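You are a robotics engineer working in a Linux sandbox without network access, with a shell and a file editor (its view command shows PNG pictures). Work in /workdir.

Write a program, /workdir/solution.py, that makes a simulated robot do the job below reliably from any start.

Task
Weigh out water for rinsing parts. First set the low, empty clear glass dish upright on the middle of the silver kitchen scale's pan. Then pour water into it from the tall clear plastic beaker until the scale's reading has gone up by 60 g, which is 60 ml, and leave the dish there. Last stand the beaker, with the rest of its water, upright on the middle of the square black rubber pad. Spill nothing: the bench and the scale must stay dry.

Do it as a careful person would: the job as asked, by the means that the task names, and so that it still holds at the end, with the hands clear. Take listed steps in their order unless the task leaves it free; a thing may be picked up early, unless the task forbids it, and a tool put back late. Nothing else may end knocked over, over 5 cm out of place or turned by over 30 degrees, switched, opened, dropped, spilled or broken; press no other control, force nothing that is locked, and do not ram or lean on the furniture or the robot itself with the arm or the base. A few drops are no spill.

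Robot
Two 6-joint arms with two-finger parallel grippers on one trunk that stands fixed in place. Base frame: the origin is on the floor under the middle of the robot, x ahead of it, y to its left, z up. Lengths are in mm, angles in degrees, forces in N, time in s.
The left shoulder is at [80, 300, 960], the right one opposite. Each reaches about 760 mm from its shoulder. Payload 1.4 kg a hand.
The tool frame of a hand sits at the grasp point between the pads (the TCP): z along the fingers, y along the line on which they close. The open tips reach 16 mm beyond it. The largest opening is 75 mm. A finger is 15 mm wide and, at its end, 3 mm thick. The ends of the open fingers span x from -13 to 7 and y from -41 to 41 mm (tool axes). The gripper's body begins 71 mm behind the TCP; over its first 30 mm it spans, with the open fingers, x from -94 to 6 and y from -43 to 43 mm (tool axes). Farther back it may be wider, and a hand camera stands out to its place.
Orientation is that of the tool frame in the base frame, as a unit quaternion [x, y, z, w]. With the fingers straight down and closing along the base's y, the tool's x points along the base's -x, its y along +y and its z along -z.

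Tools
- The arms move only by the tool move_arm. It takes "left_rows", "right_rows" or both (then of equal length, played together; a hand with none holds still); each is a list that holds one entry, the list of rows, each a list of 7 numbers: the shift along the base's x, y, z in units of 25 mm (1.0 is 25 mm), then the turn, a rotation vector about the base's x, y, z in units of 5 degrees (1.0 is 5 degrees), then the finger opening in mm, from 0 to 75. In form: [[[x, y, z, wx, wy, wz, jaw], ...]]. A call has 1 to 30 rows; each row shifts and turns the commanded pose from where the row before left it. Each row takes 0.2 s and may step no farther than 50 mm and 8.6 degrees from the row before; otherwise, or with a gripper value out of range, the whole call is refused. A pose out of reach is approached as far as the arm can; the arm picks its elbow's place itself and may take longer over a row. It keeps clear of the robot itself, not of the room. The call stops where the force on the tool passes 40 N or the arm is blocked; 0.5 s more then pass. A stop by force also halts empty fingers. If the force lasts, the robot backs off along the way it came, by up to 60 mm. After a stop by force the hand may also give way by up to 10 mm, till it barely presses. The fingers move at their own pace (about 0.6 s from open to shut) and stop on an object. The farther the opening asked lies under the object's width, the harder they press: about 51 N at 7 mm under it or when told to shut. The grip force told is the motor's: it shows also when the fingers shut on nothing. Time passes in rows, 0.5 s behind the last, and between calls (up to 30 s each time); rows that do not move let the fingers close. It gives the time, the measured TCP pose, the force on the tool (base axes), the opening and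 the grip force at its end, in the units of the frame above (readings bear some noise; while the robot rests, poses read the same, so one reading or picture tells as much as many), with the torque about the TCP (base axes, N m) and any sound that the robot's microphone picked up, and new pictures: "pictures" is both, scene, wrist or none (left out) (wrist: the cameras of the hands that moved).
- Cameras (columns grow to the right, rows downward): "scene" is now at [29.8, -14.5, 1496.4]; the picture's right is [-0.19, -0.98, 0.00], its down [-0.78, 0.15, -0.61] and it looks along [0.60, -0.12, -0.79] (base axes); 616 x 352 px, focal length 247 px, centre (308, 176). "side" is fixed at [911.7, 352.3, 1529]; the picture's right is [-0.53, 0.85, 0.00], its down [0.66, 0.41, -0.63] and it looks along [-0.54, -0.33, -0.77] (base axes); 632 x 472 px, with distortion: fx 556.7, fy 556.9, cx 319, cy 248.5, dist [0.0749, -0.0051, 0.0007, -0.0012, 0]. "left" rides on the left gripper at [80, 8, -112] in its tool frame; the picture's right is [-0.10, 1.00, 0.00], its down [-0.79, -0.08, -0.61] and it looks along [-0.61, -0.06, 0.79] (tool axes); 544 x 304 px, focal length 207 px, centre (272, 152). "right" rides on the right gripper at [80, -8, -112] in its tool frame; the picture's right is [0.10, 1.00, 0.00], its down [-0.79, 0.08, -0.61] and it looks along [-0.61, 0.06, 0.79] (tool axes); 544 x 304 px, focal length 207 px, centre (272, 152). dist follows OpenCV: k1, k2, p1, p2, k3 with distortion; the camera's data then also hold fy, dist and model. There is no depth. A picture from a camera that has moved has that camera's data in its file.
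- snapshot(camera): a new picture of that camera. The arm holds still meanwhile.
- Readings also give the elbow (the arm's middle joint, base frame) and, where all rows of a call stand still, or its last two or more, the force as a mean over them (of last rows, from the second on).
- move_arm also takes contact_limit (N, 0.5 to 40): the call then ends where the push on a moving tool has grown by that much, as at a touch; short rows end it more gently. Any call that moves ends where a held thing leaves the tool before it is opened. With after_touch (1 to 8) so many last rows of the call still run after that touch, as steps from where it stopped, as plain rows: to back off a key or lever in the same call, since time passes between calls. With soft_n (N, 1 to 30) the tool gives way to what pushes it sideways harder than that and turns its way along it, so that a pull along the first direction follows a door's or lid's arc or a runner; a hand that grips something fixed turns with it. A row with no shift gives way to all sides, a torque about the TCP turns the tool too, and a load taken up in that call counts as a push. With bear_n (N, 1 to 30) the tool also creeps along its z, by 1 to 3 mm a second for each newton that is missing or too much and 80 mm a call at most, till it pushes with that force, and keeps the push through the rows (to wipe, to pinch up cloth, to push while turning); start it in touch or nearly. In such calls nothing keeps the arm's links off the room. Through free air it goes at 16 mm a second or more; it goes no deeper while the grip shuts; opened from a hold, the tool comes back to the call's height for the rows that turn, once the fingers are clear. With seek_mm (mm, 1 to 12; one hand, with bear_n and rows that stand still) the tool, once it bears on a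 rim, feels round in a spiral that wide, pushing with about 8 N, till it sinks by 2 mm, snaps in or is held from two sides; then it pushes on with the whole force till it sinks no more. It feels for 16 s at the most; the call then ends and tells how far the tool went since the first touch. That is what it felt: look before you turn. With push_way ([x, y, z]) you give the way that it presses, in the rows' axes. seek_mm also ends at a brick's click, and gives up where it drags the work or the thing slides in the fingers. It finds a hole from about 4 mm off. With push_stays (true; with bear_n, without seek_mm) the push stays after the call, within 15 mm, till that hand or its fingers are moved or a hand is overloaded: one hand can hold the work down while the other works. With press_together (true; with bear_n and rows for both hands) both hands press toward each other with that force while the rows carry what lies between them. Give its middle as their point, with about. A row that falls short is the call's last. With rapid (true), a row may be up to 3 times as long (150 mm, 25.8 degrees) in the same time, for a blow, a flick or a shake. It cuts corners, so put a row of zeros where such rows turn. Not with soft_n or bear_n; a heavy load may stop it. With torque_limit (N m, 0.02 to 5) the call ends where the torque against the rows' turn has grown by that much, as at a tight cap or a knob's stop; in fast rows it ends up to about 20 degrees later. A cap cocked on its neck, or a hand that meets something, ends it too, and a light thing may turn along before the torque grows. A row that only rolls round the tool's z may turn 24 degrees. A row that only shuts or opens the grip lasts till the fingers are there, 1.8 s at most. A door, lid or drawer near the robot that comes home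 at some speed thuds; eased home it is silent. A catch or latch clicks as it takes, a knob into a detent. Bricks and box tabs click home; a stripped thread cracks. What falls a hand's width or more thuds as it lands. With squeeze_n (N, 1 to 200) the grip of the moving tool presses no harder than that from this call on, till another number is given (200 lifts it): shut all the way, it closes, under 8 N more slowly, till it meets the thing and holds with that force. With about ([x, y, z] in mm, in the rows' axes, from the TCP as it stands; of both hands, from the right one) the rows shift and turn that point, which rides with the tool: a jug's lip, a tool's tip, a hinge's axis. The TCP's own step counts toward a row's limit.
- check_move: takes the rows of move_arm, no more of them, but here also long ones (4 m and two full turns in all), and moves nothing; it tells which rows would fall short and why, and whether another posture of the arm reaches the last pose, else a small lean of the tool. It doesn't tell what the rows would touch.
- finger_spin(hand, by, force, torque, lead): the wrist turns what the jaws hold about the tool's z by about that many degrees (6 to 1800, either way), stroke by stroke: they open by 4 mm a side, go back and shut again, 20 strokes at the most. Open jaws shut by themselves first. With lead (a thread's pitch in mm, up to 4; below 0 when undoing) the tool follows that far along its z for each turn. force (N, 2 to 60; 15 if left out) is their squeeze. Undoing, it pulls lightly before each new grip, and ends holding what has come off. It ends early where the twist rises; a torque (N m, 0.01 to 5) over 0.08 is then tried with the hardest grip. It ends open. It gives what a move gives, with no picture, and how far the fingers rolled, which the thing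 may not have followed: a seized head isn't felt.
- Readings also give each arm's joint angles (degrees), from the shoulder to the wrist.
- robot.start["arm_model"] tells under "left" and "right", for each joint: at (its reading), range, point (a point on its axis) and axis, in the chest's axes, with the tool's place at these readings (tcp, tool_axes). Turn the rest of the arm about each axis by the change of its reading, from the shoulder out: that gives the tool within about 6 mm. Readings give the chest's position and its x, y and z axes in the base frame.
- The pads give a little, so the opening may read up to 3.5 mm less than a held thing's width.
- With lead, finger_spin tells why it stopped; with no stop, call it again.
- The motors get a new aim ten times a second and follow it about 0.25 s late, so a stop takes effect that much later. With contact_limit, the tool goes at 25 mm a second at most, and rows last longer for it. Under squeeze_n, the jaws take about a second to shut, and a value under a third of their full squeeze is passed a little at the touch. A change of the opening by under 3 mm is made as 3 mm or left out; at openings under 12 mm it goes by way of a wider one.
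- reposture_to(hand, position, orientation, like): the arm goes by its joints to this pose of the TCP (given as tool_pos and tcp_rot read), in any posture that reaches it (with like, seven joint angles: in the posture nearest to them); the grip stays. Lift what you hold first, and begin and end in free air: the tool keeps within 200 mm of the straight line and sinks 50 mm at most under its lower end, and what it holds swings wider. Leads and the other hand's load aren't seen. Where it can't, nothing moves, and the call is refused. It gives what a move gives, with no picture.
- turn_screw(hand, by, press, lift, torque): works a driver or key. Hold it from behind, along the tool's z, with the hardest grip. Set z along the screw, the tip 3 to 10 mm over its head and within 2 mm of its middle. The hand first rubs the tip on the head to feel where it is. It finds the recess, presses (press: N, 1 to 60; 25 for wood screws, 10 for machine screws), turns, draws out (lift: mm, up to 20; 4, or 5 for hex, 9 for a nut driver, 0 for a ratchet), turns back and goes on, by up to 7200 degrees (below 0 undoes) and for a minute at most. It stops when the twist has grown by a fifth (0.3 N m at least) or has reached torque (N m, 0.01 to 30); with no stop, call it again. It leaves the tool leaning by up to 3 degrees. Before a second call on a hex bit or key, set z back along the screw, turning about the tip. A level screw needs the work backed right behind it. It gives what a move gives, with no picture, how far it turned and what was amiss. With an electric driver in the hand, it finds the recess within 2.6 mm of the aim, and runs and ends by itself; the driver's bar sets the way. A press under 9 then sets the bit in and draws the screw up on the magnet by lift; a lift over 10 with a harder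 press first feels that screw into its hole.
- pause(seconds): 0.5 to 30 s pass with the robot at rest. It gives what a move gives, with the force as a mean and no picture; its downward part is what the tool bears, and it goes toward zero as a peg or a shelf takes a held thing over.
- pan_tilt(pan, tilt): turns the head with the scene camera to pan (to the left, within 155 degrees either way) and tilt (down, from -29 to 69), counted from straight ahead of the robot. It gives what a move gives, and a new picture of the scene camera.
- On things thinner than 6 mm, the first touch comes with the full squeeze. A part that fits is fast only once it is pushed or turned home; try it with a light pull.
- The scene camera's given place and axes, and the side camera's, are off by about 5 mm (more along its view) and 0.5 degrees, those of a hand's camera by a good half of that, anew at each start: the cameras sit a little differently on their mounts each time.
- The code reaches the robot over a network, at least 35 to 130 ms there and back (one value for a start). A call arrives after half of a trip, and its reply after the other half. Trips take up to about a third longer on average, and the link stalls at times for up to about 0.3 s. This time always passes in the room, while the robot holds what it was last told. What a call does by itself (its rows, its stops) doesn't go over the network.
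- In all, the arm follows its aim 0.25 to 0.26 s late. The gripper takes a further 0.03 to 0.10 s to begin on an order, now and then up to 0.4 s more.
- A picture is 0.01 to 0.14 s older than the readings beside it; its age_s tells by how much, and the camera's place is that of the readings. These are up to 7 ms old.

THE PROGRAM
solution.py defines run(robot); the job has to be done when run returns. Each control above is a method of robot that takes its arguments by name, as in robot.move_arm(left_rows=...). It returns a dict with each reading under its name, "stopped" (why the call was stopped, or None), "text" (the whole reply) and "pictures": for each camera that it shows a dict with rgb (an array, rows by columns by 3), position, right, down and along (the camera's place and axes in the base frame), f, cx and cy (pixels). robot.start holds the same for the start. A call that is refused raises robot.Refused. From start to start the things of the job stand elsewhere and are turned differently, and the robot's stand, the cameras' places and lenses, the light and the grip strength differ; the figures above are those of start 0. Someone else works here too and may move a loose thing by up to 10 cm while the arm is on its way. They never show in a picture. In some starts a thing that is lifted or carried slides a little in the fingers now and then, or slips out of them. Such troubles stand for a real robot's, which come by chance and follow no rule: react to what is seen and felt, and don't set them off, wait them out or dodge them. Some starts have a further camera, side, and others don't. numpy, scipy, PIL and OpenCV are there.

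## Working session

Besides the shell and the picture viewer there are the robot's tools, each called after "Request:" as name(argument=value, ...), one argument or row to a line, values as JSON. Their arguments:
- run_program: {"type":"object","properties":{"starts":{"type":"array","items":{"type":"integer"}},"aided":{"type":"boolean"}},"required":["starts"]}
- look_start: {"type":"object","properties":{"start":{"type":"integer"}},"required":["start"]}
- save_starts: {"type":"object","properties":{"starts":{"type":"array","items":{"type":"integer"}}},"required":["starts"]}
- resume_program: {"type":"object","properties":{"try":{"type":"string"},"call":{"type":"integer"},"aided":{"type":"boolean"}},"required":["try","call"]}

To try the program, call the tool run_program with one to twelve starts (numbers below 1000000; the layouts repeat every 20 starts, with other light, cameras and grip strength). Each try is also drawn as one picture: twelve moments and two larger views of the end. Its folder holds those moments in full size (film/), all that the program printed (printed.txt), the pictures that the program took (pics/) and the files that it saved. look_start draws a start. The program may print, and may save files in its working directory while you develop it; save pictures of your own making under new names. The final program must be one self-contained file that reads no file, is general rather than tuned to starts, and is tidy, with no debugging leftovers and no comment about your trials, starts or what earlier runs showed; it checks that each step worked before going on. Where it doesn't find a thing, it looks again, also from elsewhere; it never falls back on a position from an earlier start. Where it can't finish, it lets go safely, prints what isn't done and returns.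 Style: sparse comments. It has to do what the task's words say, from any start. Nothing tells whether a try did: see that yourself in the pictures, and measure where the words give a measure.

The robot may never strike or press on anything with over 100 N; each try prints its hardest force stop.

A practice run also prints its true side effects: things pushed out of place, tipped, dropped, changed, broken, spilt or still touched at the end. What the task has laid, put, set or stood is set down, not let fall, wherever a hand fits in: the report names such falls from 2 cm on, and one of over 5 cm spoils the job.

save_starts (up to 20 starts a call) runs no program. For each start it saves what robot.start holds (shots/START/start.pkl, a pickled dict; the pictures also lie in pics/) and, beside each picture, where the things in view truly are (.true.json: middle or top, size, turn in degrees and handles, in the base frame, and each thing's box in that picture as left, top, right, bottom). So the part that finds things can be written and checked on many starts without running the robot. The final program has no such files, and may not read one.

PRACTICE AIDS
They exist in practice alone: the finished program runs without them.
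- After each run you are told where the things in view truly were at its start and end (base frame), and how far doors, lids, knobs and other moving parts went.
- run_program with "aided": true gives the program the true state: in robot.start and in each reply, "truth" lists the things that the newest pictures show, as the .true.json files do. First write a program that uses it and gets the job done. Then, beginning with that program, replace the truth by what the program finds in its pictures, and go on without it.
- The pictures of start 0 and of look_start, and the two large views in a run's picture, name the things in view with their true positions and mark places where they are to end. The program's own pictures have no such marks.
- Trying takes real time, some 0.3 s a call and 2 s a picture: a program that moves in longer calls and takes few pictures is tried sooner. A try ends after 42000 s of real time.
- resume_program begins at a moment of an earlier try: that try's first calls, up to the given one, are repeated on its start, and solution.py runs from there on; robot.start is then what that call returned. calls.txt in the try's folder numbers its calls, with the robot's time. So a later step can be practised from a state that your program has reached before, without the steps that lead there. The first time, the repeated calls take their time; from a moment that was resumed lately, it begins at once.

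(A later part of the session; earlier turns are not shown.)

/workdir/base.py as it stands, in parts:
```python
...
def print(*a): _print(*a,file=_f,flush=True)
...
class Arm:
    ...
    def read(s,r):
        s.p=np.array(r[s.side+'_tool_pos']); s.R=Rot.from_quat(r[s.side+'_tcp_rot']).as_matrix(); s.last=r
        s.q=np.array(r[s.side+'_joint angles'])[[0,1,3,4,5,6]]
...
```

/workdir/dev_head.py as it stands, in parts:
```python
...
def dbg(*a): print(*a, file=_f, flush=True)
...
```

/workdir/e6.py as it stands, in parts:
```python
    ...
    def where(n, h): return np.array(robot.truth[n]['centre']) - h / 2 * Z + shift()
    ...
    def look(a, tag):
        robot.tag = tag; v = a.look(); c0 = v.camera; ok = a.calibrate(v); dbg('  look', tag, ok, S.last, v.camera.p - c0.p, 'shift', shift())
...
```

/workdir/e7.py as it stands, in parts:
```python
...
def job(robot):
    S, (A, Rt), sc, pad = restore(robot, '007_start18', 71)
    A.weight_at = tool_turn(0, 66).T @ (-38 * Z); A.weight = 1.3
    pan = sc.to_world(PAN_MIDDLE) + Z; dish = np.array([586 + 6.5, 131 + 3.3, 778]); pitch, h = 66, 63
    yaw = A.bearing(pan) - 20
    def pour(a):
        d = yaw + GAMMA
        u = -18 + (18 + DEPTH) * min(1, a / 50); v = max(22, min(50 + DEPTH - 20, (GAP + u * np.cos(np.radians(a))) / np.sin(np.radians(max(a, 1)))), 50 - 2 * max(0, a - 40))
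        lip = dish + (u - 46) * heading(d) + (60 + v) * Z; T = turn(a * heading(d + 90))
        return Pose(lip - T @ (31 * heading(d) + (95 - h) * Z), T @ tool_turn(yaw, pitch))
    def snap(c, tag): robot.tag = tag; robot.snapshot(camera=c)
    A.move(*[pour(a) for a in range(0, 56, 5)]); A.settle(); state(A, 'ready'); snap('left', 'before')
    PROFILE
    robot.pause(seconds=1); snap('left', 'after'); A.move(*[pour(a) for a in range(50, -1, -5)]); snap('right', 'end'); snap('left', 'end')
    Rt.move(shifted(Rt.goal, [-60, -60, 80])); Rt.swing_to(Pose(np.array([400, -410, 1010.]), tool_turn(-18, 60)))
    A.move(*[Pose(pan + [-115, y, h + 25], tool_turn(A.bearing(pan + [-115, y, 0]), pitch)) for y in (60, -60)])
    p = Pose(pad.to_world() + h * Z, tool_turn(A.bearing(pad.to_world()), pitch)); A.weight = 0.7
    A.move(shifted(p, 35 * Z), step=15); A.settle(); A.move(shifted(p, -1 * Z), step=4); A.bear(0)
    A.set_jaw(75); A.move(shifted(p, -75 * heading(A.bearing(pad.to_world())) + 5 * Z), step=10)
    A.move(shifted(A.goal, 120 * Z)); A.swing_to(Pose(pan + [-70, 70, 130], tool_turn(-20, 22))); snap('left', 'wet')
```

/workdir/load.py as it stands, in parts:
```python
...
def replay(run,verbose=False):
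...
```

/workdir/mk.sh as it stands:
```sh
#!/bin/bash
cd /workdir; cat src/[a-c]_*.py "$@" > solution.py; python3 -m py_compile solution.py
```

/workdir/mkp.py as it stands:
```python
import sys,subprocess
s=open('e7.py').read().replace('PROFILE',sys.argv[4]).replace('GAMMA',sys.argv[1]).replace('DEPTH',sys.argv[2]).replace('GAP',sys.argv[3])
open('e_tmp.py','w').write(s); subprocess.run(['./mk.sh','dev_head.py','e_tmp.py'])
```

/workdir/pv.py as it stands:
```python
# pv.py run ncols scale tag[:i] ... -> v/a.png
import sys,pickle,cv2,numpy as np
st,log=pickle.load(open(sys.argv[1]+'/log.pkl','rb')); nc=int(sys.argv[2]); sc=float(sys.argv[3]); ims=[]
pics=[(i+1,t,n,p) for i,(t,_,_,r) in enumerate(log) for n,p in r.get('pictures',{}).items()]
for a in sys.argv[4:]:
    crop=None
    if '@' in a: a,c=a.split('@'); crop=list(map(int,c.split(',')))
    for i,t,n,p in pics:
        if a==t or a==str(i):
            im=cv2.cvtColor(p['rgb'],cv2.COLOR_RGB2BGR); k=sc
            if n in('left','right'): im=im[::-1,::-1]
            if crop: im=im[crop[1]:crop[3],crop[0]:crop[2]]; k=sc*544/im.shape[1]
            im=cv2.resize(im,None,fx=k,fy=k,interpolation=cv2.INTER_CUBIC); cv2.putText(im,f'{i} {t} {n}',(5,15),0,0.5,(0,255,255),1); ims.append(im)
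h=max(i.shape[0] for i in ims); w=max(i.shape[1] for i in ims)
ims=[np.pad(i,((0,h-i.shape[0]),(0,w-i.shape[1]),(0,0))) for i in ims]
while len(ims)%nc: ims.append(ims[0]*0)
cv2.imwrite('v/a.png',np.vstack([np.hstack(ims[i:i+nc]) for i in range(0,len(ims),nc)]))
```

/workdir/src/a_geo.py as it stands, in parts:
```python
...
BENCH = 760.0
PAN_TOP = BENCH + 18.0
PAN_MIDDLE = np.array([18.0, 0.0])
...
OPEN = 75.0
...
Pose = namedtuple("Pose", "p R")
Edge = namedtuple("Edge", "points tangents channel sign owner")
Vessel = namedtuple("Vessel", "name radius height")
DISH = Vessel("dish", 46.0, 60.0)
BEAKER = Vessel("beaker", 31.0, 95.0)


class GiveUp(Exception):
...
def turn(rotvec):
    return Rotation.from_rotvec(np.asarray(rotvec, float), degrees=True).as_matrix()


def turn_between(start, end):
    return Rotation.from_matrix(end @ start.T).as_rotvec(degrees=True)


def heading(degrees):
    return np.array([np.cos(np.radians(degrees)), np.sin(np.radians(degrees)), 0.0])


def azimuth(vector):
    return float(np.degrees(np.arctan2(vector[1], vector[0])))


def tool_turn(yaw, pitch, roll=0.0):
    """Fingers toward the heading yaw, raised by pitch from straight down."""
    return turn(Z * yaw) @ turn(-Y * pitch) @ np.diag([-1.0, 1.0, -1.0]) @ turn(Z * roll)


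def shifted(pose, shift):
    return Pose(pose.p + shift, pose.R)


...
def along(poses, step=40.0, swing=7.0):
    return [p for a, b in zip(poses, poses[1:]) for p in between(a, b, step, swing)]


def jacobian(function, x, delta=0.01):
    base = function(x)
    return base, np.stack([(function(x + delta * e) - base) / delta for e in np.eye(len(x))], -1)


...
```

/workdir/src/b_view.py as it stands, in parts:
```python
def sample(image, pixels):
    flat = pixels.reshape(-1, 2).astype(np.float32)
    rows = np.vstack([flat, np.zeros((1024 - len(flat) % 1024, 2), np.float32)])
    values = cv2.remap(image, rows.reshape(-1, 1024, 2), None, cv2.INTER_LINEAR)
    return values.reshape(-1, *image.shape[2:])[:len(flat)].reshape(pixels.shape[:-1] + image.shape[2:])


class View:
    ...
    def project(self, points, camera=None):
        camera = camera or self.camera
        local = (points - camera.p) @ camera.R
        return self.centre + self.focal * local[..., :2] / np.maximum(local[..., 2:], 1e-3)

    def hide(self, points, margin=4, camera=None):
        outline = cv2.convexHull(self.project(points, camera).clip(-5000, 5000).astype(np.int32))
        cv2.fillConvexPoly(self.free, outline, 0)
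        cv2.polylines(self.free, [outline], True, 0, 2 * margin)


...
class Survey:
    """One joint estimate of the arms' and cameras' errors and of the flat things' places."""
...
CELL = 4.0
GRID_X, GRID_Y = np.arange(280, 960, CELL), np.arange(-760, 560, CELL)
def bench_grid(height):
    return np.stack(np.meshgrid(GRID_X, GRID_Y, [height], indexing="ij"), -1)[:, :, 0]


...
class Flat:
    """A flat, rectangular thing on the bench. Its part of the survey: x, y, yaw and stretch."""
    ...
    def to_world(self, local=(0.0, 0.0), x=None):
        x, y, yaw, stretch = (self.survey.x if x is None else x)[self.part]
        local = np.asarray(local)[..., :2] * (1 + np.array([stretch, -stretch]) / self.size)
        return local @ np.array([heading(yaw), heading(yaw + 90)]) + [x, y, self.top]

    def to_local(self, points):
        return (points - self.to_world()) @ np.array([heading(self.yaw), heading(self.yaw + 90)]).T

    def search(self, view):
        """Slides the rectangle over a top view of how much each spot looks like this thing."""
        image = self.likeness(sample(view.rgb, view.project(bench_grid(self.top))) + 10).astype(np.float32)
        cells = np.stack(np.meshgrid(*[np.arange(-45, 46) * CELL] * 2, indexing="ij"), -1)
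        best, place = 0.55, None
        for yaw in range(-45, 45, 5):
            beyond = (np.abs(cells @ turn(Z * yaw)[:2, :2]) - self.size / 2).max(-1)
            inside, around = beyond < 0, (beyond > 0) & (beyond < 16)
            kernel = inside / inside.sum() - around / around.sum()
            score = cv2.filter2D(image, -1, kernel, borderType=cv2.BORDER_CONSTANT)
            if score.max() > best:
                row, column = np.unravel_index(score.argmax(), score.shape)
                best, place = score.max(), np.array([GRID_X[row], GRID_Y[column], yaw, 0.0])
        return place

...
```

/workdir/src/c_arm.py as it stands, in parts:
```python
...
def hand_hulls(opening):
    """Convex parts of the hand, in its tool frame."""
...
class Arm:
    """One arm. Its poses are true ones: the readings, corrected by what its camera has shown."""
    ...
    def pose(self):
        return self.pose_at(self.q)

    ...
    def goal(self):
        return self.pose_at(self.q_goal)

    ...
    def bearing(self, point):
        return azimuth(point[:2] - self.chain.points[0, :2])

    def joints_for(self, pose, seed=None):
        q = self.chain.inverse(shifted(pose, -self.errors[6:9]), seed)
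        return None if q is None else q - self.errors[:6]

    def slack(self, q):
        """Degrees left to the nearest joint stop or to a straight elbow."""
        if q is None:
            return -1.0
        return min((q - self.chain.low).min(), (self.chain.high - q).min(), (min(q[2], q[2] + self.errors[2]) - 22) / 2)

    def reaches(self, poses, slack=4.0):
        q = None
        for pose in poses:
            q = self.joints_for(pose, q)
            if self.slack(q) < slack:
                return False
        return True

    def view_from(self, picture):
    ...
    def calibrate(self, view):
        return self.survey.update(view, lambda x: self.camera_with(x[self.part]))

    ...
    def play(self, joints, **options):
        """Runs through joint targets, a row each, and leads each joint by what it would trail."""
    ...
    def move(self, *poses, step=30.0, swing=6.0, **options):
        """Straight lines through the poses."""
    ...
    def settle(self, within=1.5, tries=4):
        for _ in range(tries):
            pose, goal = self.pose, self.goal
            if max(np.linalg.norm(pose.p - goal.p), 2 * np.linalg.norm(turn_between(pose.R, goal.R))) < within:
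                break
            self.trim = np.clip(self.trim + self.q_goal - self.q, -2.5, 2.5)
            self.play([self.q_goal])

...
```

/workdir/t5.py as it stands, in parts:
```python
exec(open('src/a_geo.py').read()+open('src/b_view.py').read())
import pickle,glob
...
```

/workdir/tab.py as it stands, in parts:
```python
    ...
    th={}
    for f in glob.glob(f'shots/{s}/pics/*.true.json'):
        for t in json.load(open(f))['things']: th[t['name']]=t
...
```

View /workdir/v/a.png

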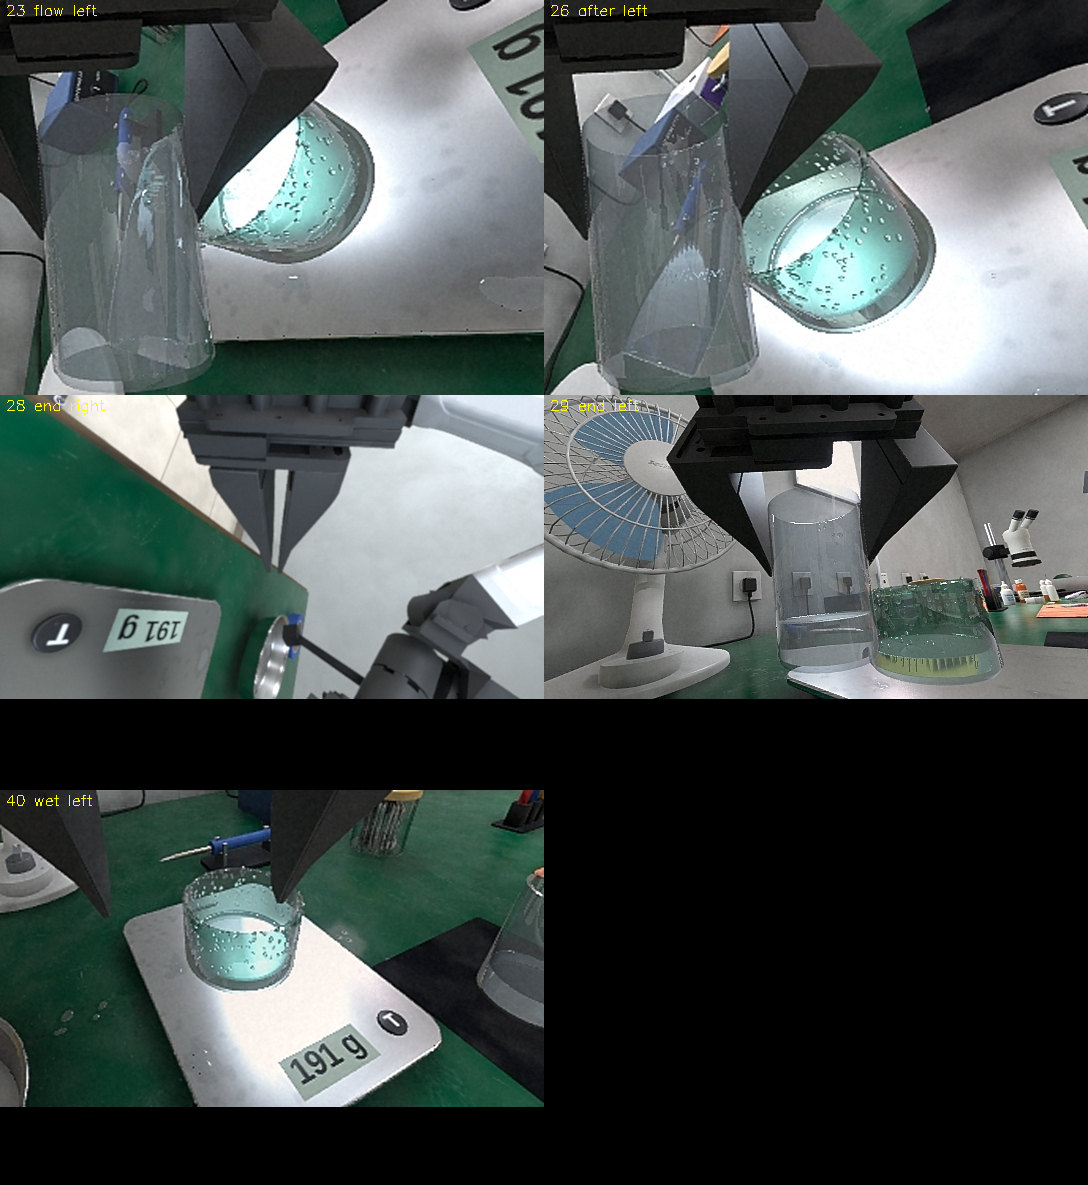

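View /workdir/v/a.png

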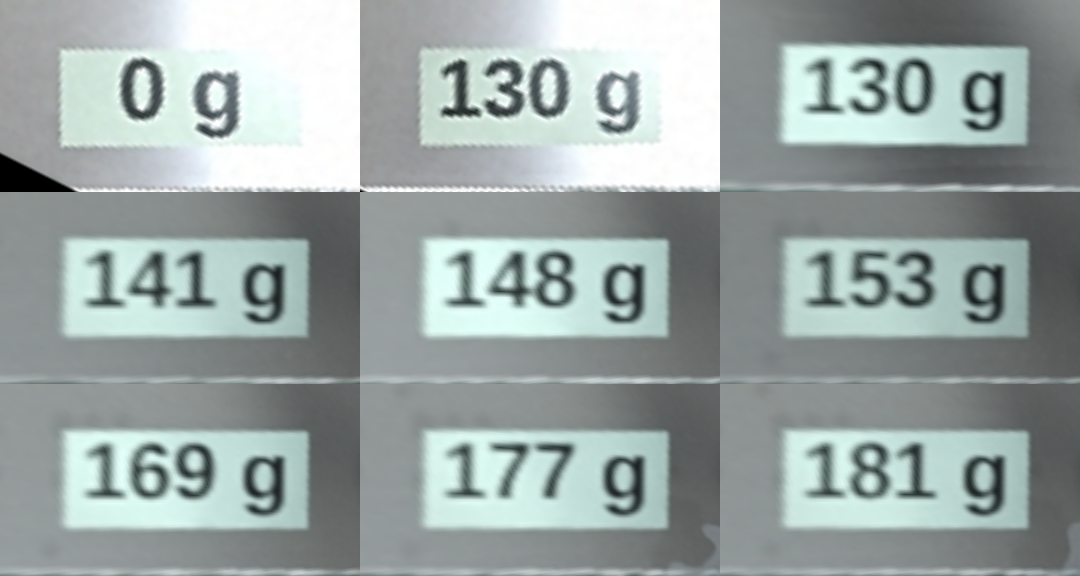

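```bash
cd /workdir; python3 - <<'E'
from rep import *
ims=[]
for i,tag,n,v,T,shift,a,(sc,pad,mat) in replay2('runs/007_start18'):
    if n=='right' and tag[0]=='a' and tag[1].isdigit() and int(tag[1:])>=60:
        xs=-86+np.arange(20,-20,-.25); ys=np.arange(40,-40,-.25)
        P=sc.to_world(np.stack(np.meshgrid(xs,ys,indexing='ij'),-1)); P[...,2]=778.5
        ims.append(sample(v.rgb,v.project(P)))
np.save('v/disp.npy',np.array(ims))
ims=[cv2.resize(i.astype(np.uint8)[...,::-1],None,fx=.5,fy=.5,interpolation=cv2.INTER_AREA) for i in ims]; ims.append(ims[0]*0)
cv2.imwrite('v/a.png',np.vstack([np.hstack(ims[i:i+6]) for i in range(0,18,6)]))
E
```

```text
(no output)
```

View /workdir/v/a.png

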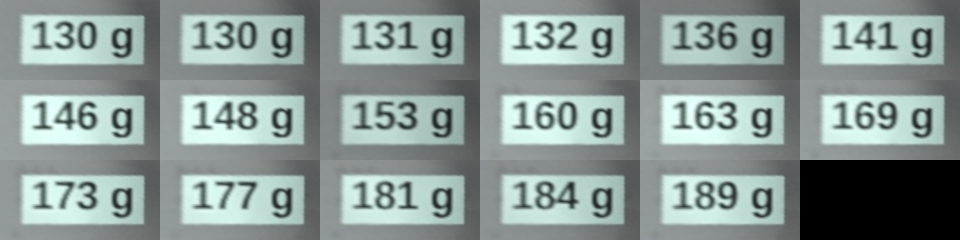

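```bash
cd /workdir; cat > glyph.py <<'E'
import numpy as np,cv2
ims=np.load('v/disp.npy').mean(-1); lab=[130,130,131,132,136,141,146,148,153,160,163,169,173,177,181,184,189]
acc={}
for im,n in zip(ims,lab):
    paper=cv2.morphologyEx(im,cv2.MORPH_CLOSE,np.ones((31,31))); ink=1-im/cv2.GaussianBlur(paper,(0,0),2)
    m=(paper>0.5*(im[:20].mean()+paper[60:100,100:200].mean())); xs=np.where(m[80])[0]; ys=np.where(m[:150,160])[0]
    cx,cy=(xs[0]+xs[-1])/2,(ys[0]+ys[-1])/2; k=(xs[-1]-xs[0]+1)/60; ky=(ys[-1]-ys[0]+1)/24
    ink=ink+0.7*(ink-cv2.GaussianBlur(ink,(0,0),3.5))
    for j,c in enumerate(str(n)+'g'):
        u=-25.56+(5.56+11.12*j if j<3 else 33.36+5.56+6.1); v=-2.2+(3.5 if j==3 else 0)
        gx,gy=np.meshgrid(cx+k*(u+np.arange(-5,5.1)),cy+ky*(v+np.arange(-7.5,7.6)))
        acc.setdefault(c,[]).append(cv2.remap(cv2.GaussianBlur(ink,(0,0),1),gx.astype('f'),gy.astype('f'),cv2.INTER_LINEAR))
print(cx,cy,k,ky)
sh=' .:+#'
G={c:np.mean(v,0) for c,v in acc.items()}
rows=['|'.join(''.join(sh[int(np.clip(round(x/np.percentile(G[c],93)*4),0,4))] for x in G[c][r]) for c in '0123456789g') for r in range(16)]
print('\n'.join(rows)); open('v/glyph.txt','w').write('\n'.join(rows))
E
python3 glyph.py
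```

```text
164.0 79.5 4.05 4.083333333333333
           |           |           |           |           |           |           |           |           |           |           
   .:++:.  |    .:::   |   .:+++.  |   .:++:.  |      .::. | .::++++::.|   ..:+:.  |.:++++++++:|  ..:+++.  |   .:+::.  |  .:+++.:+:
  .+#####: |  .:+##+.  |  :+#####: | .:+#####: |     .+##: | .+#+++##+.|  .:+####: |.:########+| .:+#+###+.| .:+####+. | .+#+:++##+
 .:#:..+#+.| .:+###+.  | .+#:..+##.| :++:..+##.|    .:###: | .++:    . |  :++..+#+.|  .....+##:| :++:  :##:| .++:..+#+.| :#+.  :##:
 .++.  .##.| .:::+#:.  | .++.  .+#:| .+:.  .##.|    :+###: | .++.      | .++:   ...|       :++.| :#+.  .+#:| :#+.  .##.|.+#:   .+#:
 :#+.  .+#:|    .+#:.  |       .+#:|       .+#.|   .+::+#: | :++:      | :++.      |      .++: | :##.  .+#:| :#:   .+#:|.+#:    +#:
 :#+.  .+#:|    .+#+.  |      .:#+.|     ..:+:.|  .:+..+#: | :###+++:. | :#+.::+:  |     .+#:. |  :#+..:+:.| :#+   .+#:|.+#:    :#:
 :#:   .+#:|    .+#:.  |     .:++: |   .:+#+:. |  :+: .+#: | :###+###+.| :##++###+.|     :#+.  |  .+####+. | :##:  :##:|.+#:   .+#:
 :#+   .+#:|    .+#:.  |    .:#+:. |    .+##+. | .+:   +#: | .::.. :##:| :##:..:##:|    .+#:   | .:++::##: | .+##+++##:| +#+.  .+#:
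 :#+   .+#:|    .+#:.  |   .+#+:   |      .:##.|.:+:  .+#: |       .+#+| :#+.  .+#:|    :##.   | :++.  .##:|  .:++::##:| :##+::+##:
.:#+.  .+#:|    .+#:.  |  .+++.    |       .+#:|:+##+++###+|        +#+|.:#+.  .+#:|   .+#+.   |.+#:    +#+|       .+#.|  :##+::+#:
 .##.  .++.|    .+#:   | .:#:.     |.:+:   .+#:|.:++++####+| .:.   .+#+| :#+.  .+#:|   .+#:    |.+#:   .+#+|....   .++.|    ..  +#:
 .+#+..+#:.|  ...+#+.. |.:##+......|.:##:..:##:|      .+#: |.:##: .:#+.| .+#+. :++.|   :##:    |.:##.  .+#:|.:##:..+#:.| ...   .+#:
  .#####+. | :+#######:| :########:| .+######:.|      .+#: |..+###+##: |  .+####+:.|  .:##.    | .+##+++#+.| .+#####+. | :##:..:#+.
   .:++:.  | .:+++:+++:| .:::::::::|  .:+++::. |      .:+. |  .:+++:.. |   .:++:.. |   .::.    |  .:+++::. |  .:++::.  |  :###+++. 
           |           |           |           |           |           |           |           |           |           |   .....   
```

```bash
cd /workdir; python3 - <<'E'
rows=[r.split('|') for r in open('v/glyph.txt').read().split('\n')]
art='\n'.join('|'+'|'.join(r[:6])+'|' for r in rows)+'\n'+'\n'.join('|'+'|'.join(r[6:])+'|' for r in rows)
open('src/d_display.py','w').write('''# The display's digits and its "g", at one character to the millimetre.
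FONT = """
'''+art+'''
"""
DISPLAY = np.array([-86.0, 0.0])


def font_glyphs():
    lines = [line.split("|")[1:-1] for line in FONT.strip().splitlines()]
    pictures = [*zip(*lines[:16]), *zip(*lines[16:])]
    return [cv2.resize(np.float32([[" .:+#".index(c) for c in row] for row in picture]), None, fx=2, fy=2)
            for picture in pictures]


def read_display(view, scale):
    """The grams that the scale shows in a view, or None where they are not plain to read."""
    up, right = np.meshgrid(np.arange(22, -22, -0.5), np.arange(-42, 42, 0.5), indexing="ij")
    grey = sample(view.rgb.mean(-1), view.project(scale.to_world(DISPLAY + np.stack([up, -right], -1)) + 1.5 * Z))
    ink = cv2.GaussianBlur(1 - grey / (1 + cv2.morphologyEx(grey, cv2.MORPH_CLOSE, np.ones((15, 15)))), (0, 0), 0.8)
    fits = np.array([cv2.dilate(cv2.matchTemplate(ink, glyph, cv2.TM_CCOEFF_NORMED), np.ones((3, 3)))
                     for glyph in font_glyphs()])
    # Each digit's fit, moved to where the "g" stands for the last, second last and third last digit.
    slots = np.array([np.roll(fits[:10], (7, offset), (1, 2)) for offset in (34, 57, 79)])
    totals = fits[10] + np.cumsum(slots.max(1) - 0.65, 0)
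    last, row, column = np.unravel_index(totals.argmax(), totals.shape)
    scores = slots[last::-1, :, row, column]
    ranked = np.sort(scores)
    read_display.last = (fits[10, row, column].round(2), ranked[:, -1].round(2), (ranked[:, -1] - ranked[:, -2]).round(2))
    if min(fits[10, row, column], ranked[:, -1].min()) < 0.75 or (ranked[:, -1] - ranked[:, -2]).min() < 0.02:
        return None
    return int("".join(map(str, scores.argmax(1))))


''')
E
sed -i 's/\[a-c\]_/[a-f]_/' load.py mk.sh
python3 - <<'E'
from rep import *
np.set_printoptions(precision=2)
for i,tag,n,v,T,shift,a,(sc,pad,mat) in replay2('runs/007_start18'):
    if tag in('l','after','watch','end') or (tag[0]=='a' and tag[1].isdigit() and int(tag[1:])>=62): print(i,tag,n,read_display(v,sc),*read_display.last)
for s in (2,4,7,8,10,13,16,17):
    T,out,(sc,pad,mat)=replay(f'runs/004_start{s}')
    for tag,v in out:
        if tag=='l1': print(s,read_display(v,sc),*read_display.last)
E
```

```text
Traceback (most recent call last):
  File "<stdin>", line 4, in <module>
IndexError: string index out of range
```

```bash
cd /workdir; python3 - <<'E'
from rep import *
np.set_printoptions(precision=2)
for i,tag,n,v,T,shift,a,(sc,pad,mat) in replay2('runs/007_start18'):
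    if tag in('l','after','watch','end') or (tag[1:].isdigit() and tag[0]=='a' and int(tag[1:])>=62): print(i,tag,n,read_display(v,sc),*read_display.last)
for s in (2,4,7,8,10,13,16,17):
    T,out,(sc,pad,mat)=replay(f'runs/004_start{s}')
    for tag,v in out:
        if tag=='l1': print(s,read_display(v,sc),*read_display.last)
E
```

```text
7 l left 0 0.77 [0.79] [0.14]
9 l left None 0.0 [0.] [0.]
46 after left 130 0.92 [0.96 0.94 0.94] [0.34 0.19 0.16]
70 watch right 130 0.98 [0.99 0.97 0.97] [0.41 0.2  0.17]
100 a62 right 131 0.96 [0.97 0.97 0.97] [0.4  0.19 0.42]
104 a63 right 132 0.96 [0.97 0.97 0.97] [0.41 0.19 0.27]
106 a64 right 136 0.97 [0.97 0.98 0.97] [0.41 0.19 0.15]
108 a65 right 141 0.97 [0.98 0.98 0.98] [0.41 0.55 0.43]
110 a66 right 146 0.97 [0.98 0.98 0.97] [0.41 0.55 0.16]
112 a67 right 148 0.97 [0.98 0.98 0.97] [0.4  0.55 0.17]
114 a68 right 153 0.96 [0.98 0.97 0.98] [0.39 0.21 0.21]
116 a69 right 160 0.97 [0.98 0.97 0.98] [0.39 0.16 0.17]
118 a70 right 163 0.97 [0.97 0.97 0.97] [0.39 0.15 0.2 ]
122 a71 right 169 0.97 [0.98 0.97 0.98] [0.38 0.15 0.2 ]
124 a72 right 173 0.96 [0.97 0.98 0.98] [0.37 0.32 0.2 ]
126 a73 right 177 0.96 [0.97 0.98 0.97] [0.37 0.32 0.31]
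128 a74 right 181 0.96 [0.98 0.96 0.97] [0.44 0.14 0.47]
130 a75 right 184 0.96 [0.97 0.96 0.98] [0.44 0.15 0.56]
132 a76 right 189 0.97 [0.98 0.96 0.98] [0.44 0.15 0.19]
134 end right 188 0.97 [0.97 0.96 0.95] [0.42 0.15 0.16]
2 None 0.0 [0.] [0.]
4 None 0.0 [0.] [0.]
7 None 0.0 [0.26] [0.01]
8 None 0.0 [0.] [0.]
10 None 0.0 [0.] [0.]
13 None 0.0 [0.] [0.]
16 None 0.0 [0.] [0.]
17 None 0.0 [0.] [0.]
```

```bash
cd /workdir; python3 - <<'E'
s=open('e7.py').read()
s=s.replace("    PROFILE\n","""    rest = [55]
    def read():
        robot.tag = 'read'; v = Rt.look(); Rt.calibrate(v); return read_display(v, sc)
    def pulse(peak, up=3, hold=1, back=6):
        lo = peak - 14; A.move(pour(lo), swing=3); A.settle(1.0)
        seq = list(np.arange(peak, lo, -up)[::-1]) + [peak] * hold + list(np.arange(peak - back, lo, -back)) + [lo]
        A.play([A.joints_for(pour(a), A.q) for a in seq]); r0 = read(); robot.pause(seconds=1); r = read()
        A.weight = 1.3 - (r - 130) * 0.0098
        dbg('peak', peak, r0, r, 'err', A.pose.p - A.goal.p, turn_between(A.goal.R, A.pose.R))
    PROFILE
""").replace("range(0, 56, 5)","range(0, 46, 5)").replace("robot.pause(seconds=1); snap('left', 'after');","A.move(pour(62)); snap('left', 'after');")
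open('e7.py','w').write(s)
E
python3 mkp.py -60 32 14 "[pulse(p) for p in (60,63,71,77,79,80,81,84,90)]"
```

```text
(no output)
```

Request:
resume_program(
  try="007_start18",
  call=71,
)

```text
start 18: the program ran to its end; ended at 188 s after 86 calls; force stops 0; side effects: none; picture: runs/011_start18/film.png
truly, at the start (base frame, mm): glass rinsing dish middle [598.0, -22.0, 790.0], turned -90.0 degrees; kitchen scale pan top [588.0, 130.0, 778.0], turned -90.0 degrees; plastic water beaker middle [462.0, -215.0, 808.0], turned -165.0 degrees; black rubber pad middle [460.0, -50.0, 760.0], turned 180.0 degrees; kitchen scale tare button middle [484.0, 75.0, 779.0], slid to -0.0 (shut 0.0, open 2.0); salmon soldering mat middle [475.0, -398.0, 761.0], turned 180.0 degrees; kitchen scale middle [570.0, 130.0, 769.0], turned -90.0 degrees; black memory chip middle [452.0, -454.0, 763.0], turned -149.0 degrees; square processor chip middle [430.0, -475.0, 763.0], turned -172.0 degrees
truly, at the end (base frame, mm): glass rinsing dish middle [586.0, 131.0, 808.0], turned -77.0 degrees; kitchen scale pan top [588.0, 130.0, 778.0], turned -90.0 degrees; plastic water beaker middle [461.0, -51.0, 809.0], turned -154.0 degrees; black rubber pad middle [460.0, -50.0, 760.0], turned 180.0 degrees; kitchen scale middle [570.0, 130.0, 769.0], turned -90.0 degrees; kitchen scale tare button middle [484.0, 75.0, 779.0], slid to -0.0 (shut 0.0, open 2.0); steel parts dish middle [540.0, 370.0, 781.0], turned 180.0 degrees; square processor chip middle [430.0, -475.0, 763.0], turned -172.0 degrees; salmon soldering mat middle [475.0, -398.0, 761.0], turned 180.0 degrees; top bench drawer middle [579.0, 171.0, 646.0], slid to 0.0 (shut 0.0,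 open 340.0); blue repaired board middle [500.0, -460.0, 764.0], turned -168.0 degrees; cut shield lid middle [540.0, -450.0, 763.0], turned -103.0 degrees; yellow oil bottle cap middle [534.0, -618.0, 828.0], turned 180.0 degrees; red precision screwdriver middle [647.0, -425.0, 819.0], turned 180.0 degrees; blue soldering iron middle [755.0, 48.0, 794.0], turned 180.0 degrees; blue precision screwdriver middle [647.0, -453.0, 819.0], turned 180.0 degrees
truly, parts that move: kitchen scale tare button slides from 0 (shut) to 2 (open) mm: -0 at the start, -0 to -0 on the way, -0 at the end; top bench drawer slides from 0 (shut) to 340 (open) mm: 0 at the start, 0 to 0 on the way, 0 at the end; desk fan speed dial turns from 0 (shut) to 120 (open) degrees: 0 at the start, 0 to 0 on the way, 0 at the end; desk fan vanes turns from 0 (shut) to 180 (open) degrees: -0 at the start, -0 to -0 on the way, -0 at the end; middle bench drawer slides from 0 (shut) to 340 (open) mm: 0 at the start, 0 to 0 on the way, 0 at the end
```

```bash
cd /workdir; cat runs/011_start18/dbg.txt; python3 pv.py runs/011_start18 2 1 "after@200,30,544,280" "wet@100,80,500,304"
```

```text
ready 5 left t 96.1 p [601.1 197.9 884.1] err [0.5 0.6 0.1] [-0.1  0.1 -0.1] F [2.4, -1.4, -3.6] w 62.6 18.2
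peak 60 130 130 err [ 0.6 -0.1  0.1] [ 0.1 -0.1 -0.3]
peak 63 131 130 err [-0.8  0.6 -3.5] [ 0.3  0.2 -0.1]
peak 71 158 154 err [-0.5  2.  -2.3] [0.4 0.2 0.1]
peak 77 186 181 err [-0.1  0.2 -1.1] [ 0.1 -0.3  0.1]
peak 79 193 193 err [ 1.1  1.3 -1.8] [ 0.4 -0.1  0.2]
peak 80 200 200 err [1.7 0.9 1.1] [ 0.3 -0.5  0.2]
peak 81 205 205 err [1.5 1.3 0.1] [ 0.2 -0.3  0.2]
peak 84 214 214 err [ 0.2 -0.2 -0.7] [ 0.3 -0.2  0.2]
peak 90 231 231 err [ 0.   0.4 -2.7] [ 0.9  0.4 -0.1]
```

View /workdir/v/a.png

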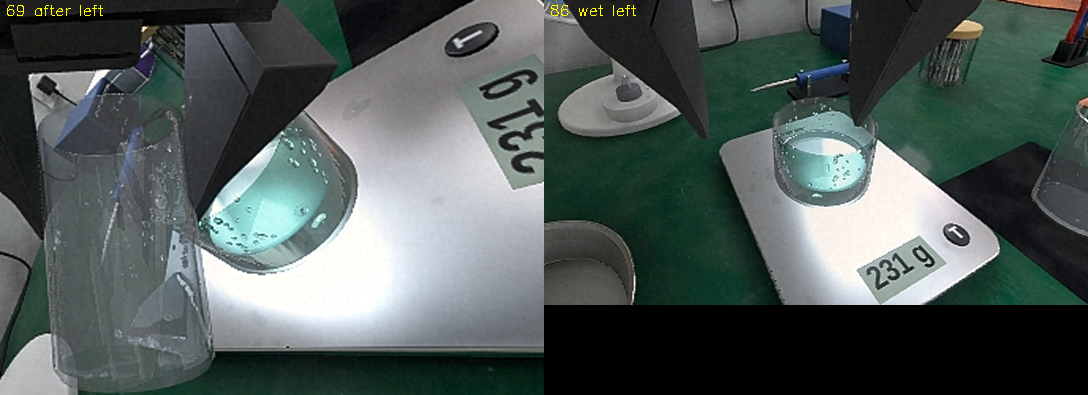

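```bash
cd /workdir; cat > src/f_plan.py <<'E'
SAFE_Z = BENCH + 165.0
LIFT = 36.0
Plan = namedtuple("Plan", "merit arm hold start_yaw end_yaw lift")


def hand_points(opening):
    cube = np.array([87.0, 0, -121]) + np.array(list(itertools.product((-12, 12), (-21, 21), (-12, 12))))
    stalk = np.array([(87.0, 0, -121), (-10.0, 0, -135)])
    return np.vstack([np.linspace(a, b, 4) for hull in [*hand_hulls(opening), cube, stalk]
                      for a, b in itertools.combinations(hull, 2)])


def holds_for(vessel):
    """Poses of the hand in the vessel's frame: the dish is taken by its wall, the beaker from the side."""
    if vessel is DISH:
        return [Pose(np.array([0, side * (DISH.radius - 2.5), DISH.height - 8]), tool_turn(0, pitch))
                for pitch in (50, 56, 42, 61, 33, 22) for side in (1, -1)]
    return [Pose(63.0 * Z, tool_turn(0, 66)), Pose(56.0 * Z, tool_turn(0, 60))]


def hand_for(hold, base, yaw):
    spin = turn(Z * yaw)
    return Pose(base + spin @ hold.p, spin @ hold.R)


def way_in(vessel, hold, base, yaw):
    """From a pose that has the vessel in view to the one that grips it."""
    steps = [(55, 48), (0, 38), (0, 0)] if vessel is DISH else [(72, 16), (56, 0), (0, 0)]
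    return [hand_for(hold, base - back * heading(yaw) + up * Z, yaw) for back, up in steps]


def above(pose):
    """A pose at a safe height, drawn back along the hand's heading."""
    rise = max(SAFE_Z - pose.p[2], 0)
    return shifted(pose, rise * (Z - 0.3 * heading(azimuth(pose.R[:, 2]))))


def look_pose(arm, target, height=SAFE_Z):
    """The steepest view of a point that the arm reaches, with the point clear of the fingers."""
    yaw = arm.bearing(target)
    for pitch in range(15, 65, 5):
        R = tool_turn(yaw, pitch)
        camera = R @ arm.mount.p
        back = (height + camera[2] - target[2]) * np.tan(np.radians(pitch + 17))
        pose = Pose(np.r_[(target - back * heading(yaw) - camera)[:2], height], R)
        if arm.reaches([pose]):
            return pose
    raise GiveUp("a thing stands out of the arm's reach")


def looks_green(rgb):
    return (rgb[..., 1] > 1.15 * rgb[..., 0]) & (rgb[..., 1] > 0.92 * rgb[..., 2])


class Bench:
    """What stands where, and how much room that leaves."""

    def __init__(self, survey):
        self.scale = Flat(survey, (220, 170), 20, PAN_TOP - 1, looks_grey, True)
        self.pad = Flat(survey, (153, 153), 4, BENCH + 1, looks_black, False, 3)
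        self.mat = Flat(survey, (160, 250), 10, BENCH + 2, looks_salmon, True)
        self.at, self.front, self.clutter_gap = {}, None, None

    @property
    def pan(self):
        return self.scale.to_world(PAN_MIDDLE) + Z

    def surface(self, points):
        return np.where(self.scale.gap(points) < 0, PAN_TOP, BENCH + (self.pad.gap(points) < 0))

    def map_clutter(self, view):
        """Whatever is neither bare bench nor a known thing counts as an obstacle."""
        for vessel, base in self.at.items():
            view.hide(base + np.vstack([circle(vessel.radius + 4, z)[0] for z in (0, vessel.height)]), 2)
        grid = bench_grid(BENCH)
        pixels = view.project(grid)
        green = looks_green(sample(view.rgb, pixels) + 5)
        self.front = GRID_X[np.argmax(green.mean(1) > 0.3)]
        clutter = ~green & (sample(view.free, pixels) > 0.5) & (grid[..., 0] > self.front + 20)
        for flat in (self.scale, self.pad, self.mat):
            if flat.found:
                clutter &= flat.gap(grid) > 10 + flat.top - BENCH
        clutter = cv2.morphologyEx(clutter.astype(np.uint8), cv2.MORPH_OPEN, np.ones((4, 4)))
        self.clutter_gap = CELL * cv2.distanceTransform(1 - clutter, cv2.DIST_L2, 3)

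    def room(self, points, moved):
        """The least gap, in mm, between the points and all things but the vessel that is moved."""
        gaps = [points[:, 2] - BENCH, np.maximum(self.scale.gap(points), points[:, 2] - PAN_TOP - 2)]
        for vessel, base in self.at.items():
            if vessel is not moved:
                gaps.append(np.maximum(np.linalg.norm((points - base)[:, :2], axis=1) - vessel.radius,
                                       points[:, 2] - base[2] - vessel.height))
        # The clutter map is rough, so it only ever weighs against a way and rules none out.
        clutter = sample(self.clutter_gap, (points[:, 1::-1] - [GRID_Y[0], GRID_X[0]]) / CELL)
        gaps.append(np.maximum(8.5 + clutter / 4, points[:, 2] - BENCH - 100))
        return min(gap.min() for gap in gaps)

    def merit(self, arm, vessel, poses, points):
        room = min(self.room(pose.p + points @ pose.R.T, vessel) for pose in poses)
        return min(room, 14, 2 * arm.least_slack(poses)) if room > 8 else room

    def best_yaw(self, arm, vessel, hold, base):
        points, best = hand_points(vessel.opening), (0, None)
        for swerve in (0, 8, -8, 18, -18, 30, -30, 45, -45):
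            yaw = arm.bearing(base) + swerve
            poses = way_in(vessel, hold, base, yaw)
            merit = self.merit(arm, vessel, [above(poses[0]), *poses], points) - abs(swerve) / 50
            best = max(best, (merit, yaw), key=lambda option: option[0])
            if best[0] > 13:
                break
        return best

    def best_lift(self, arm, vessel, hold, start, start_yaw, end, end_yaw):
        """Things are carried as low as the way allows."""
        outline = np.vstack([circle(vessel.radius, z)[0] for z in (0, vessel.height)])
        points, best = np.vstack([hand_points(vessel.opening), (outline - hold.p) @ hold.R]), (0, None)
        for lift in (LIFT, 75, 115):
            ends = [hand_for(hold, np.r_[base[:2], BENCH + lift], yaw)
                    for base, yaw in ((start, start_yaw), (end, end_yaw))]
            merit = self.merit(arm, vessel, [ends[0], *along(ends, 25)], points)
            best = max(best, (merit - (lift - LIFT) / 20 * (merit > 13), lift), key=lambda option: option[0])
            if best[0] > 8:
                break
        return best

    def plan(self, arm, vessel, start, end=None):
        """The best way for an arm to take a vessel at start and, if an end is given, to set it down there."""
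        best = None
        for hold in holds_for(vessel):
            merit, start_yaw = self.best_yaw(arm, vessel, hold, start)
            end_yaw, lift = start_yaw, LIFT
            if end is not None and merit > 7:
                end_merit, end_yaw = self.best_yaw(arm, vessel, hold, end)
                merit = min(merit, end_merit)
            if end is not None and merit > 7:
                way_merit, lift = self.best_lift(arm, vessel, hold, start, start_yaw, end, end_yaw)
                merit = min(merit, way_merit)
            if merit > (best.merit if best else 7):
                best = Plan(merit, arm, hold, start_yaw, end_yaw, lift)
                if merit > 13:
                    break
        return best

    def free_spots(self, vessel):
        """Level places to hand a vessel over on. The pad's middle is kept for the beaker's last place."""
        spots = bench_grid(BENCH)[::5, ::5].reshape(-1, 3)
        edge = vessel.radius + 8
        free = (self.clutter_gap[::5, ::5].ravel() > edge + 20) & (spots[:, 0] > self.front + edge + 10)
        for flat in (self.scale, self.pad, self.mat):
            if flat.found:
                free &= flat.gap(spots) > edge
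        spots = list(spots[free]) + ([self.pad.to_world()] if vessel is DISH else [])
        return [spot for spot in spots if all(np.linalg.norm((spot - base)[:2]) > edge + other.radius + 20
                                              for other, base in self.at.items() if other is not vessel)]


E
python3 - <<'E'
s=open('src/a_geo.py').read()
s=s.replace('''Vessel = namedtuple("Vessel", "name radius height")
DISH = Vessel("dish", 46.0, 60.0)
BEAKER = Vessel("beaker", 31.0, 95.0)
''','''Vessel = namedtuple("Vessel", "name radius height weight opening grip_range squeeze")
DISH = Vessel("dish", 46.0, 60.0, 1.3, 36.0, (1.5, 16.0), 25)
BEAKER = Vessel("beaker", 31.0, 95.0, 1.3, OPEN, (52.0, 68.0), 20)
''')
s=s.replace('''def jacobian(''','''def circle(radius, height, count=36):
    """Points of a level circle, and its tangents there."""
    angles = np.arange(count) * 2 * np.pi / count
    points = np.stack([np.cos(angles), np.sin(angles), 0 * angles], -1)
    return radius * points + height * Z, np.cross(Z, points)


def jacobian(''')
open('src/a_geo.py','w').write(s)
s=open('src/b_view.py').read()
s=s.replace('''    def search(self, view):''','''    def gap(self, points):
        return (np.abs(self.to_local(points)) - self.size / 2).max(-1)

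    def search(self, view):''')
open('src/b_view.py','w').write(s)
s=open('src/c_arm.py').read()
s=s.replace('''    def reaches(self, poses, slack=4.0):
        q = None
        for pose in poses:
            q = self.joints_for(pose, q)
            if self.slack(q) < slack:
                return False
        return True
''','''    def least_slack(self, poses):
        q, least = None, np.inf
        for pose in poses:
            q = self.joints_for(pose, q)
            least = min(least, self.slack(q))
            if least < 0:
                break
        return least

    def reaches(self, poses):
        return self.least_slack(poses) > 4
''')
open('src/c_arm.py','w').write(s)
E
cat > t12.py <<'E'
from rep import *
import json,time
def truth(s):
    th={}
    for f in glob.glob(f'shots/{s}/pics/*.true.json'):
        for t in json.load(open(f))['things']: th[t['name']]=t
    return th
ims=[]
for s in (2,4,7,8,10,13,16,17):
    T,out,(sc,pad,mat)=replay(f'runs/004_start{s}'); S=sc.survey
    B=Bench(Survey()); B.scale,B.pad,B.mat=sc,pad,mat; sh=np.r_[T['shift'],0]
    B.at={DISH:np.array(T['glass rinsing dish']['centre'])-30*Z+sh,BEAKER:np.array(T['plastic water beaker']['centre'])-48*Z+sh}
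    v=out[0][1]; B.map_clutter(v)
    im=sample(v.rgb,v.project(bench_grid(BENCH))); im[B.clutter_gap==0]=im[B.clutter_gap==0]*.5+[127,0,127]
    for p in B.free_spots(BEAKER): im[int((p[0]-GRID_X[0])/4),int((p[1]-GRID_Y[0])/4)]=255
    ims.append(im[::-1,::-1,::-1].astype(np.uint8))
    st,_=pickle.load(open(f'runs/004_start{s}/log.pkl','rb')); rb=types.SimpleNamespace(start=st); S2=Survey(); arms=[Arm(rb,x,S2) for x in('left','right')]
    f=lambda p:None if p is None else (round(p.merit,1),p.arm.side,p.hold.p.round().tolist(),round(np.degrees(np.arccos(-p.hold.R[2,2]))),round(p.start_yaw),round(p.end_yaw),p.lift)
    t=time.time(); print(s,B.front,[f(B.plan(a,DISH,B.at[DISH],B.pan)) for a in arms],round(time.time()-t,1))
    B.at[DISH]=B.pan; print('    ',[f(B.plan(a,BEAKER,B.at[BEAKER])) for a in arms])
ims.append(ims[0]*0)
cv2.imwrite('v/a.png',np.vstack([np.hstack(ims[i:i+3]) for i in range(0,9,3)]))
E
python3 t12.py
```

```text
2 436.0 [None, (14.0, 'right', [0.0, 44.0, 52.0], 56, 15, 33, 36.0)] 0.3
     [None, (14.0, 'right', [0.0, 0.0, 63.0], 66, 2, 2, 36.0)]
4 388.0 [(np.float64(14.0), 'left', [0.0, -44.0, 52.0], 61, -34, -22, 36.0), (14.0, 'right', [0.0, 44.0, 52.0], 50, 20, 36, 36.0)] 0.3
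     [(13.8, 'left', [0.0, 0.0, 63.0], 66, -64, -64, 36.0), (np.float64(8.1), 'right', [0.0, 0.0, 56.0], 60, 27, 27, 36.0)]
7 436.0 [(13.4, 'left', [0.0, 44.0, 52.0], 56, 4, -12, 36.0), None] 0.5
     [(14.0, 'left', [0.0, 0.0, 63.0], 66, -41, -41, 36.0), (14.0, 'right', [0.0, 0.0, 63.0], 66, 20, 20, 36.0)]
8 432.0 [None, (13.6, 'right', [0.0, 44.0, 52.0], 61, 20, 54, 36.0)] 0.6
     [(14.0, 'left', [0.0, 0.0, 63.0], 66, -50, -50, 36.0), (13.4, 'right', [0.0, 0.0, 63.0], 66, 43, 43, 36.0)]
10 432.0 [None, (14.0, 'right', [0.0, 44.0, 52.0], 56, 17, 33, 36.0)] 0.3
     [None, (14.0, 'right', [0.0, 0.0, 63.0], 66, 3, 3, 36.0)]
13 436.0 [None, (14.0, 'right', [0.0, 44.0, 52.0], 56, 16, 33, 36.0)] 0.3
     [None, (14.0, 'right', [0.0, 0.0, 63.0], 66, 6, 6, 36.0)]
16 432.0 [None, (np.float64(11.4), 'right', [0.0, 44.0, 52.0], 61, -32, 55, 36.0)] 0.7
     [(14.0, 'left', [0.0, 0.0, 63.0], 66, -49, -49, 36.0), (13.6, 'right', [0.0, 0.0, 63.0], 66, 32, 32, 36.0)]
17 480.0 [None, None] 0.6
     [(14.0, 'left', [0.0, 0.0, 63.0], 66, -50, -50, 36.0), (14.0, 'right', [0.0, 0.0, 63.0], 66, 9, 9, 36.0)]
```

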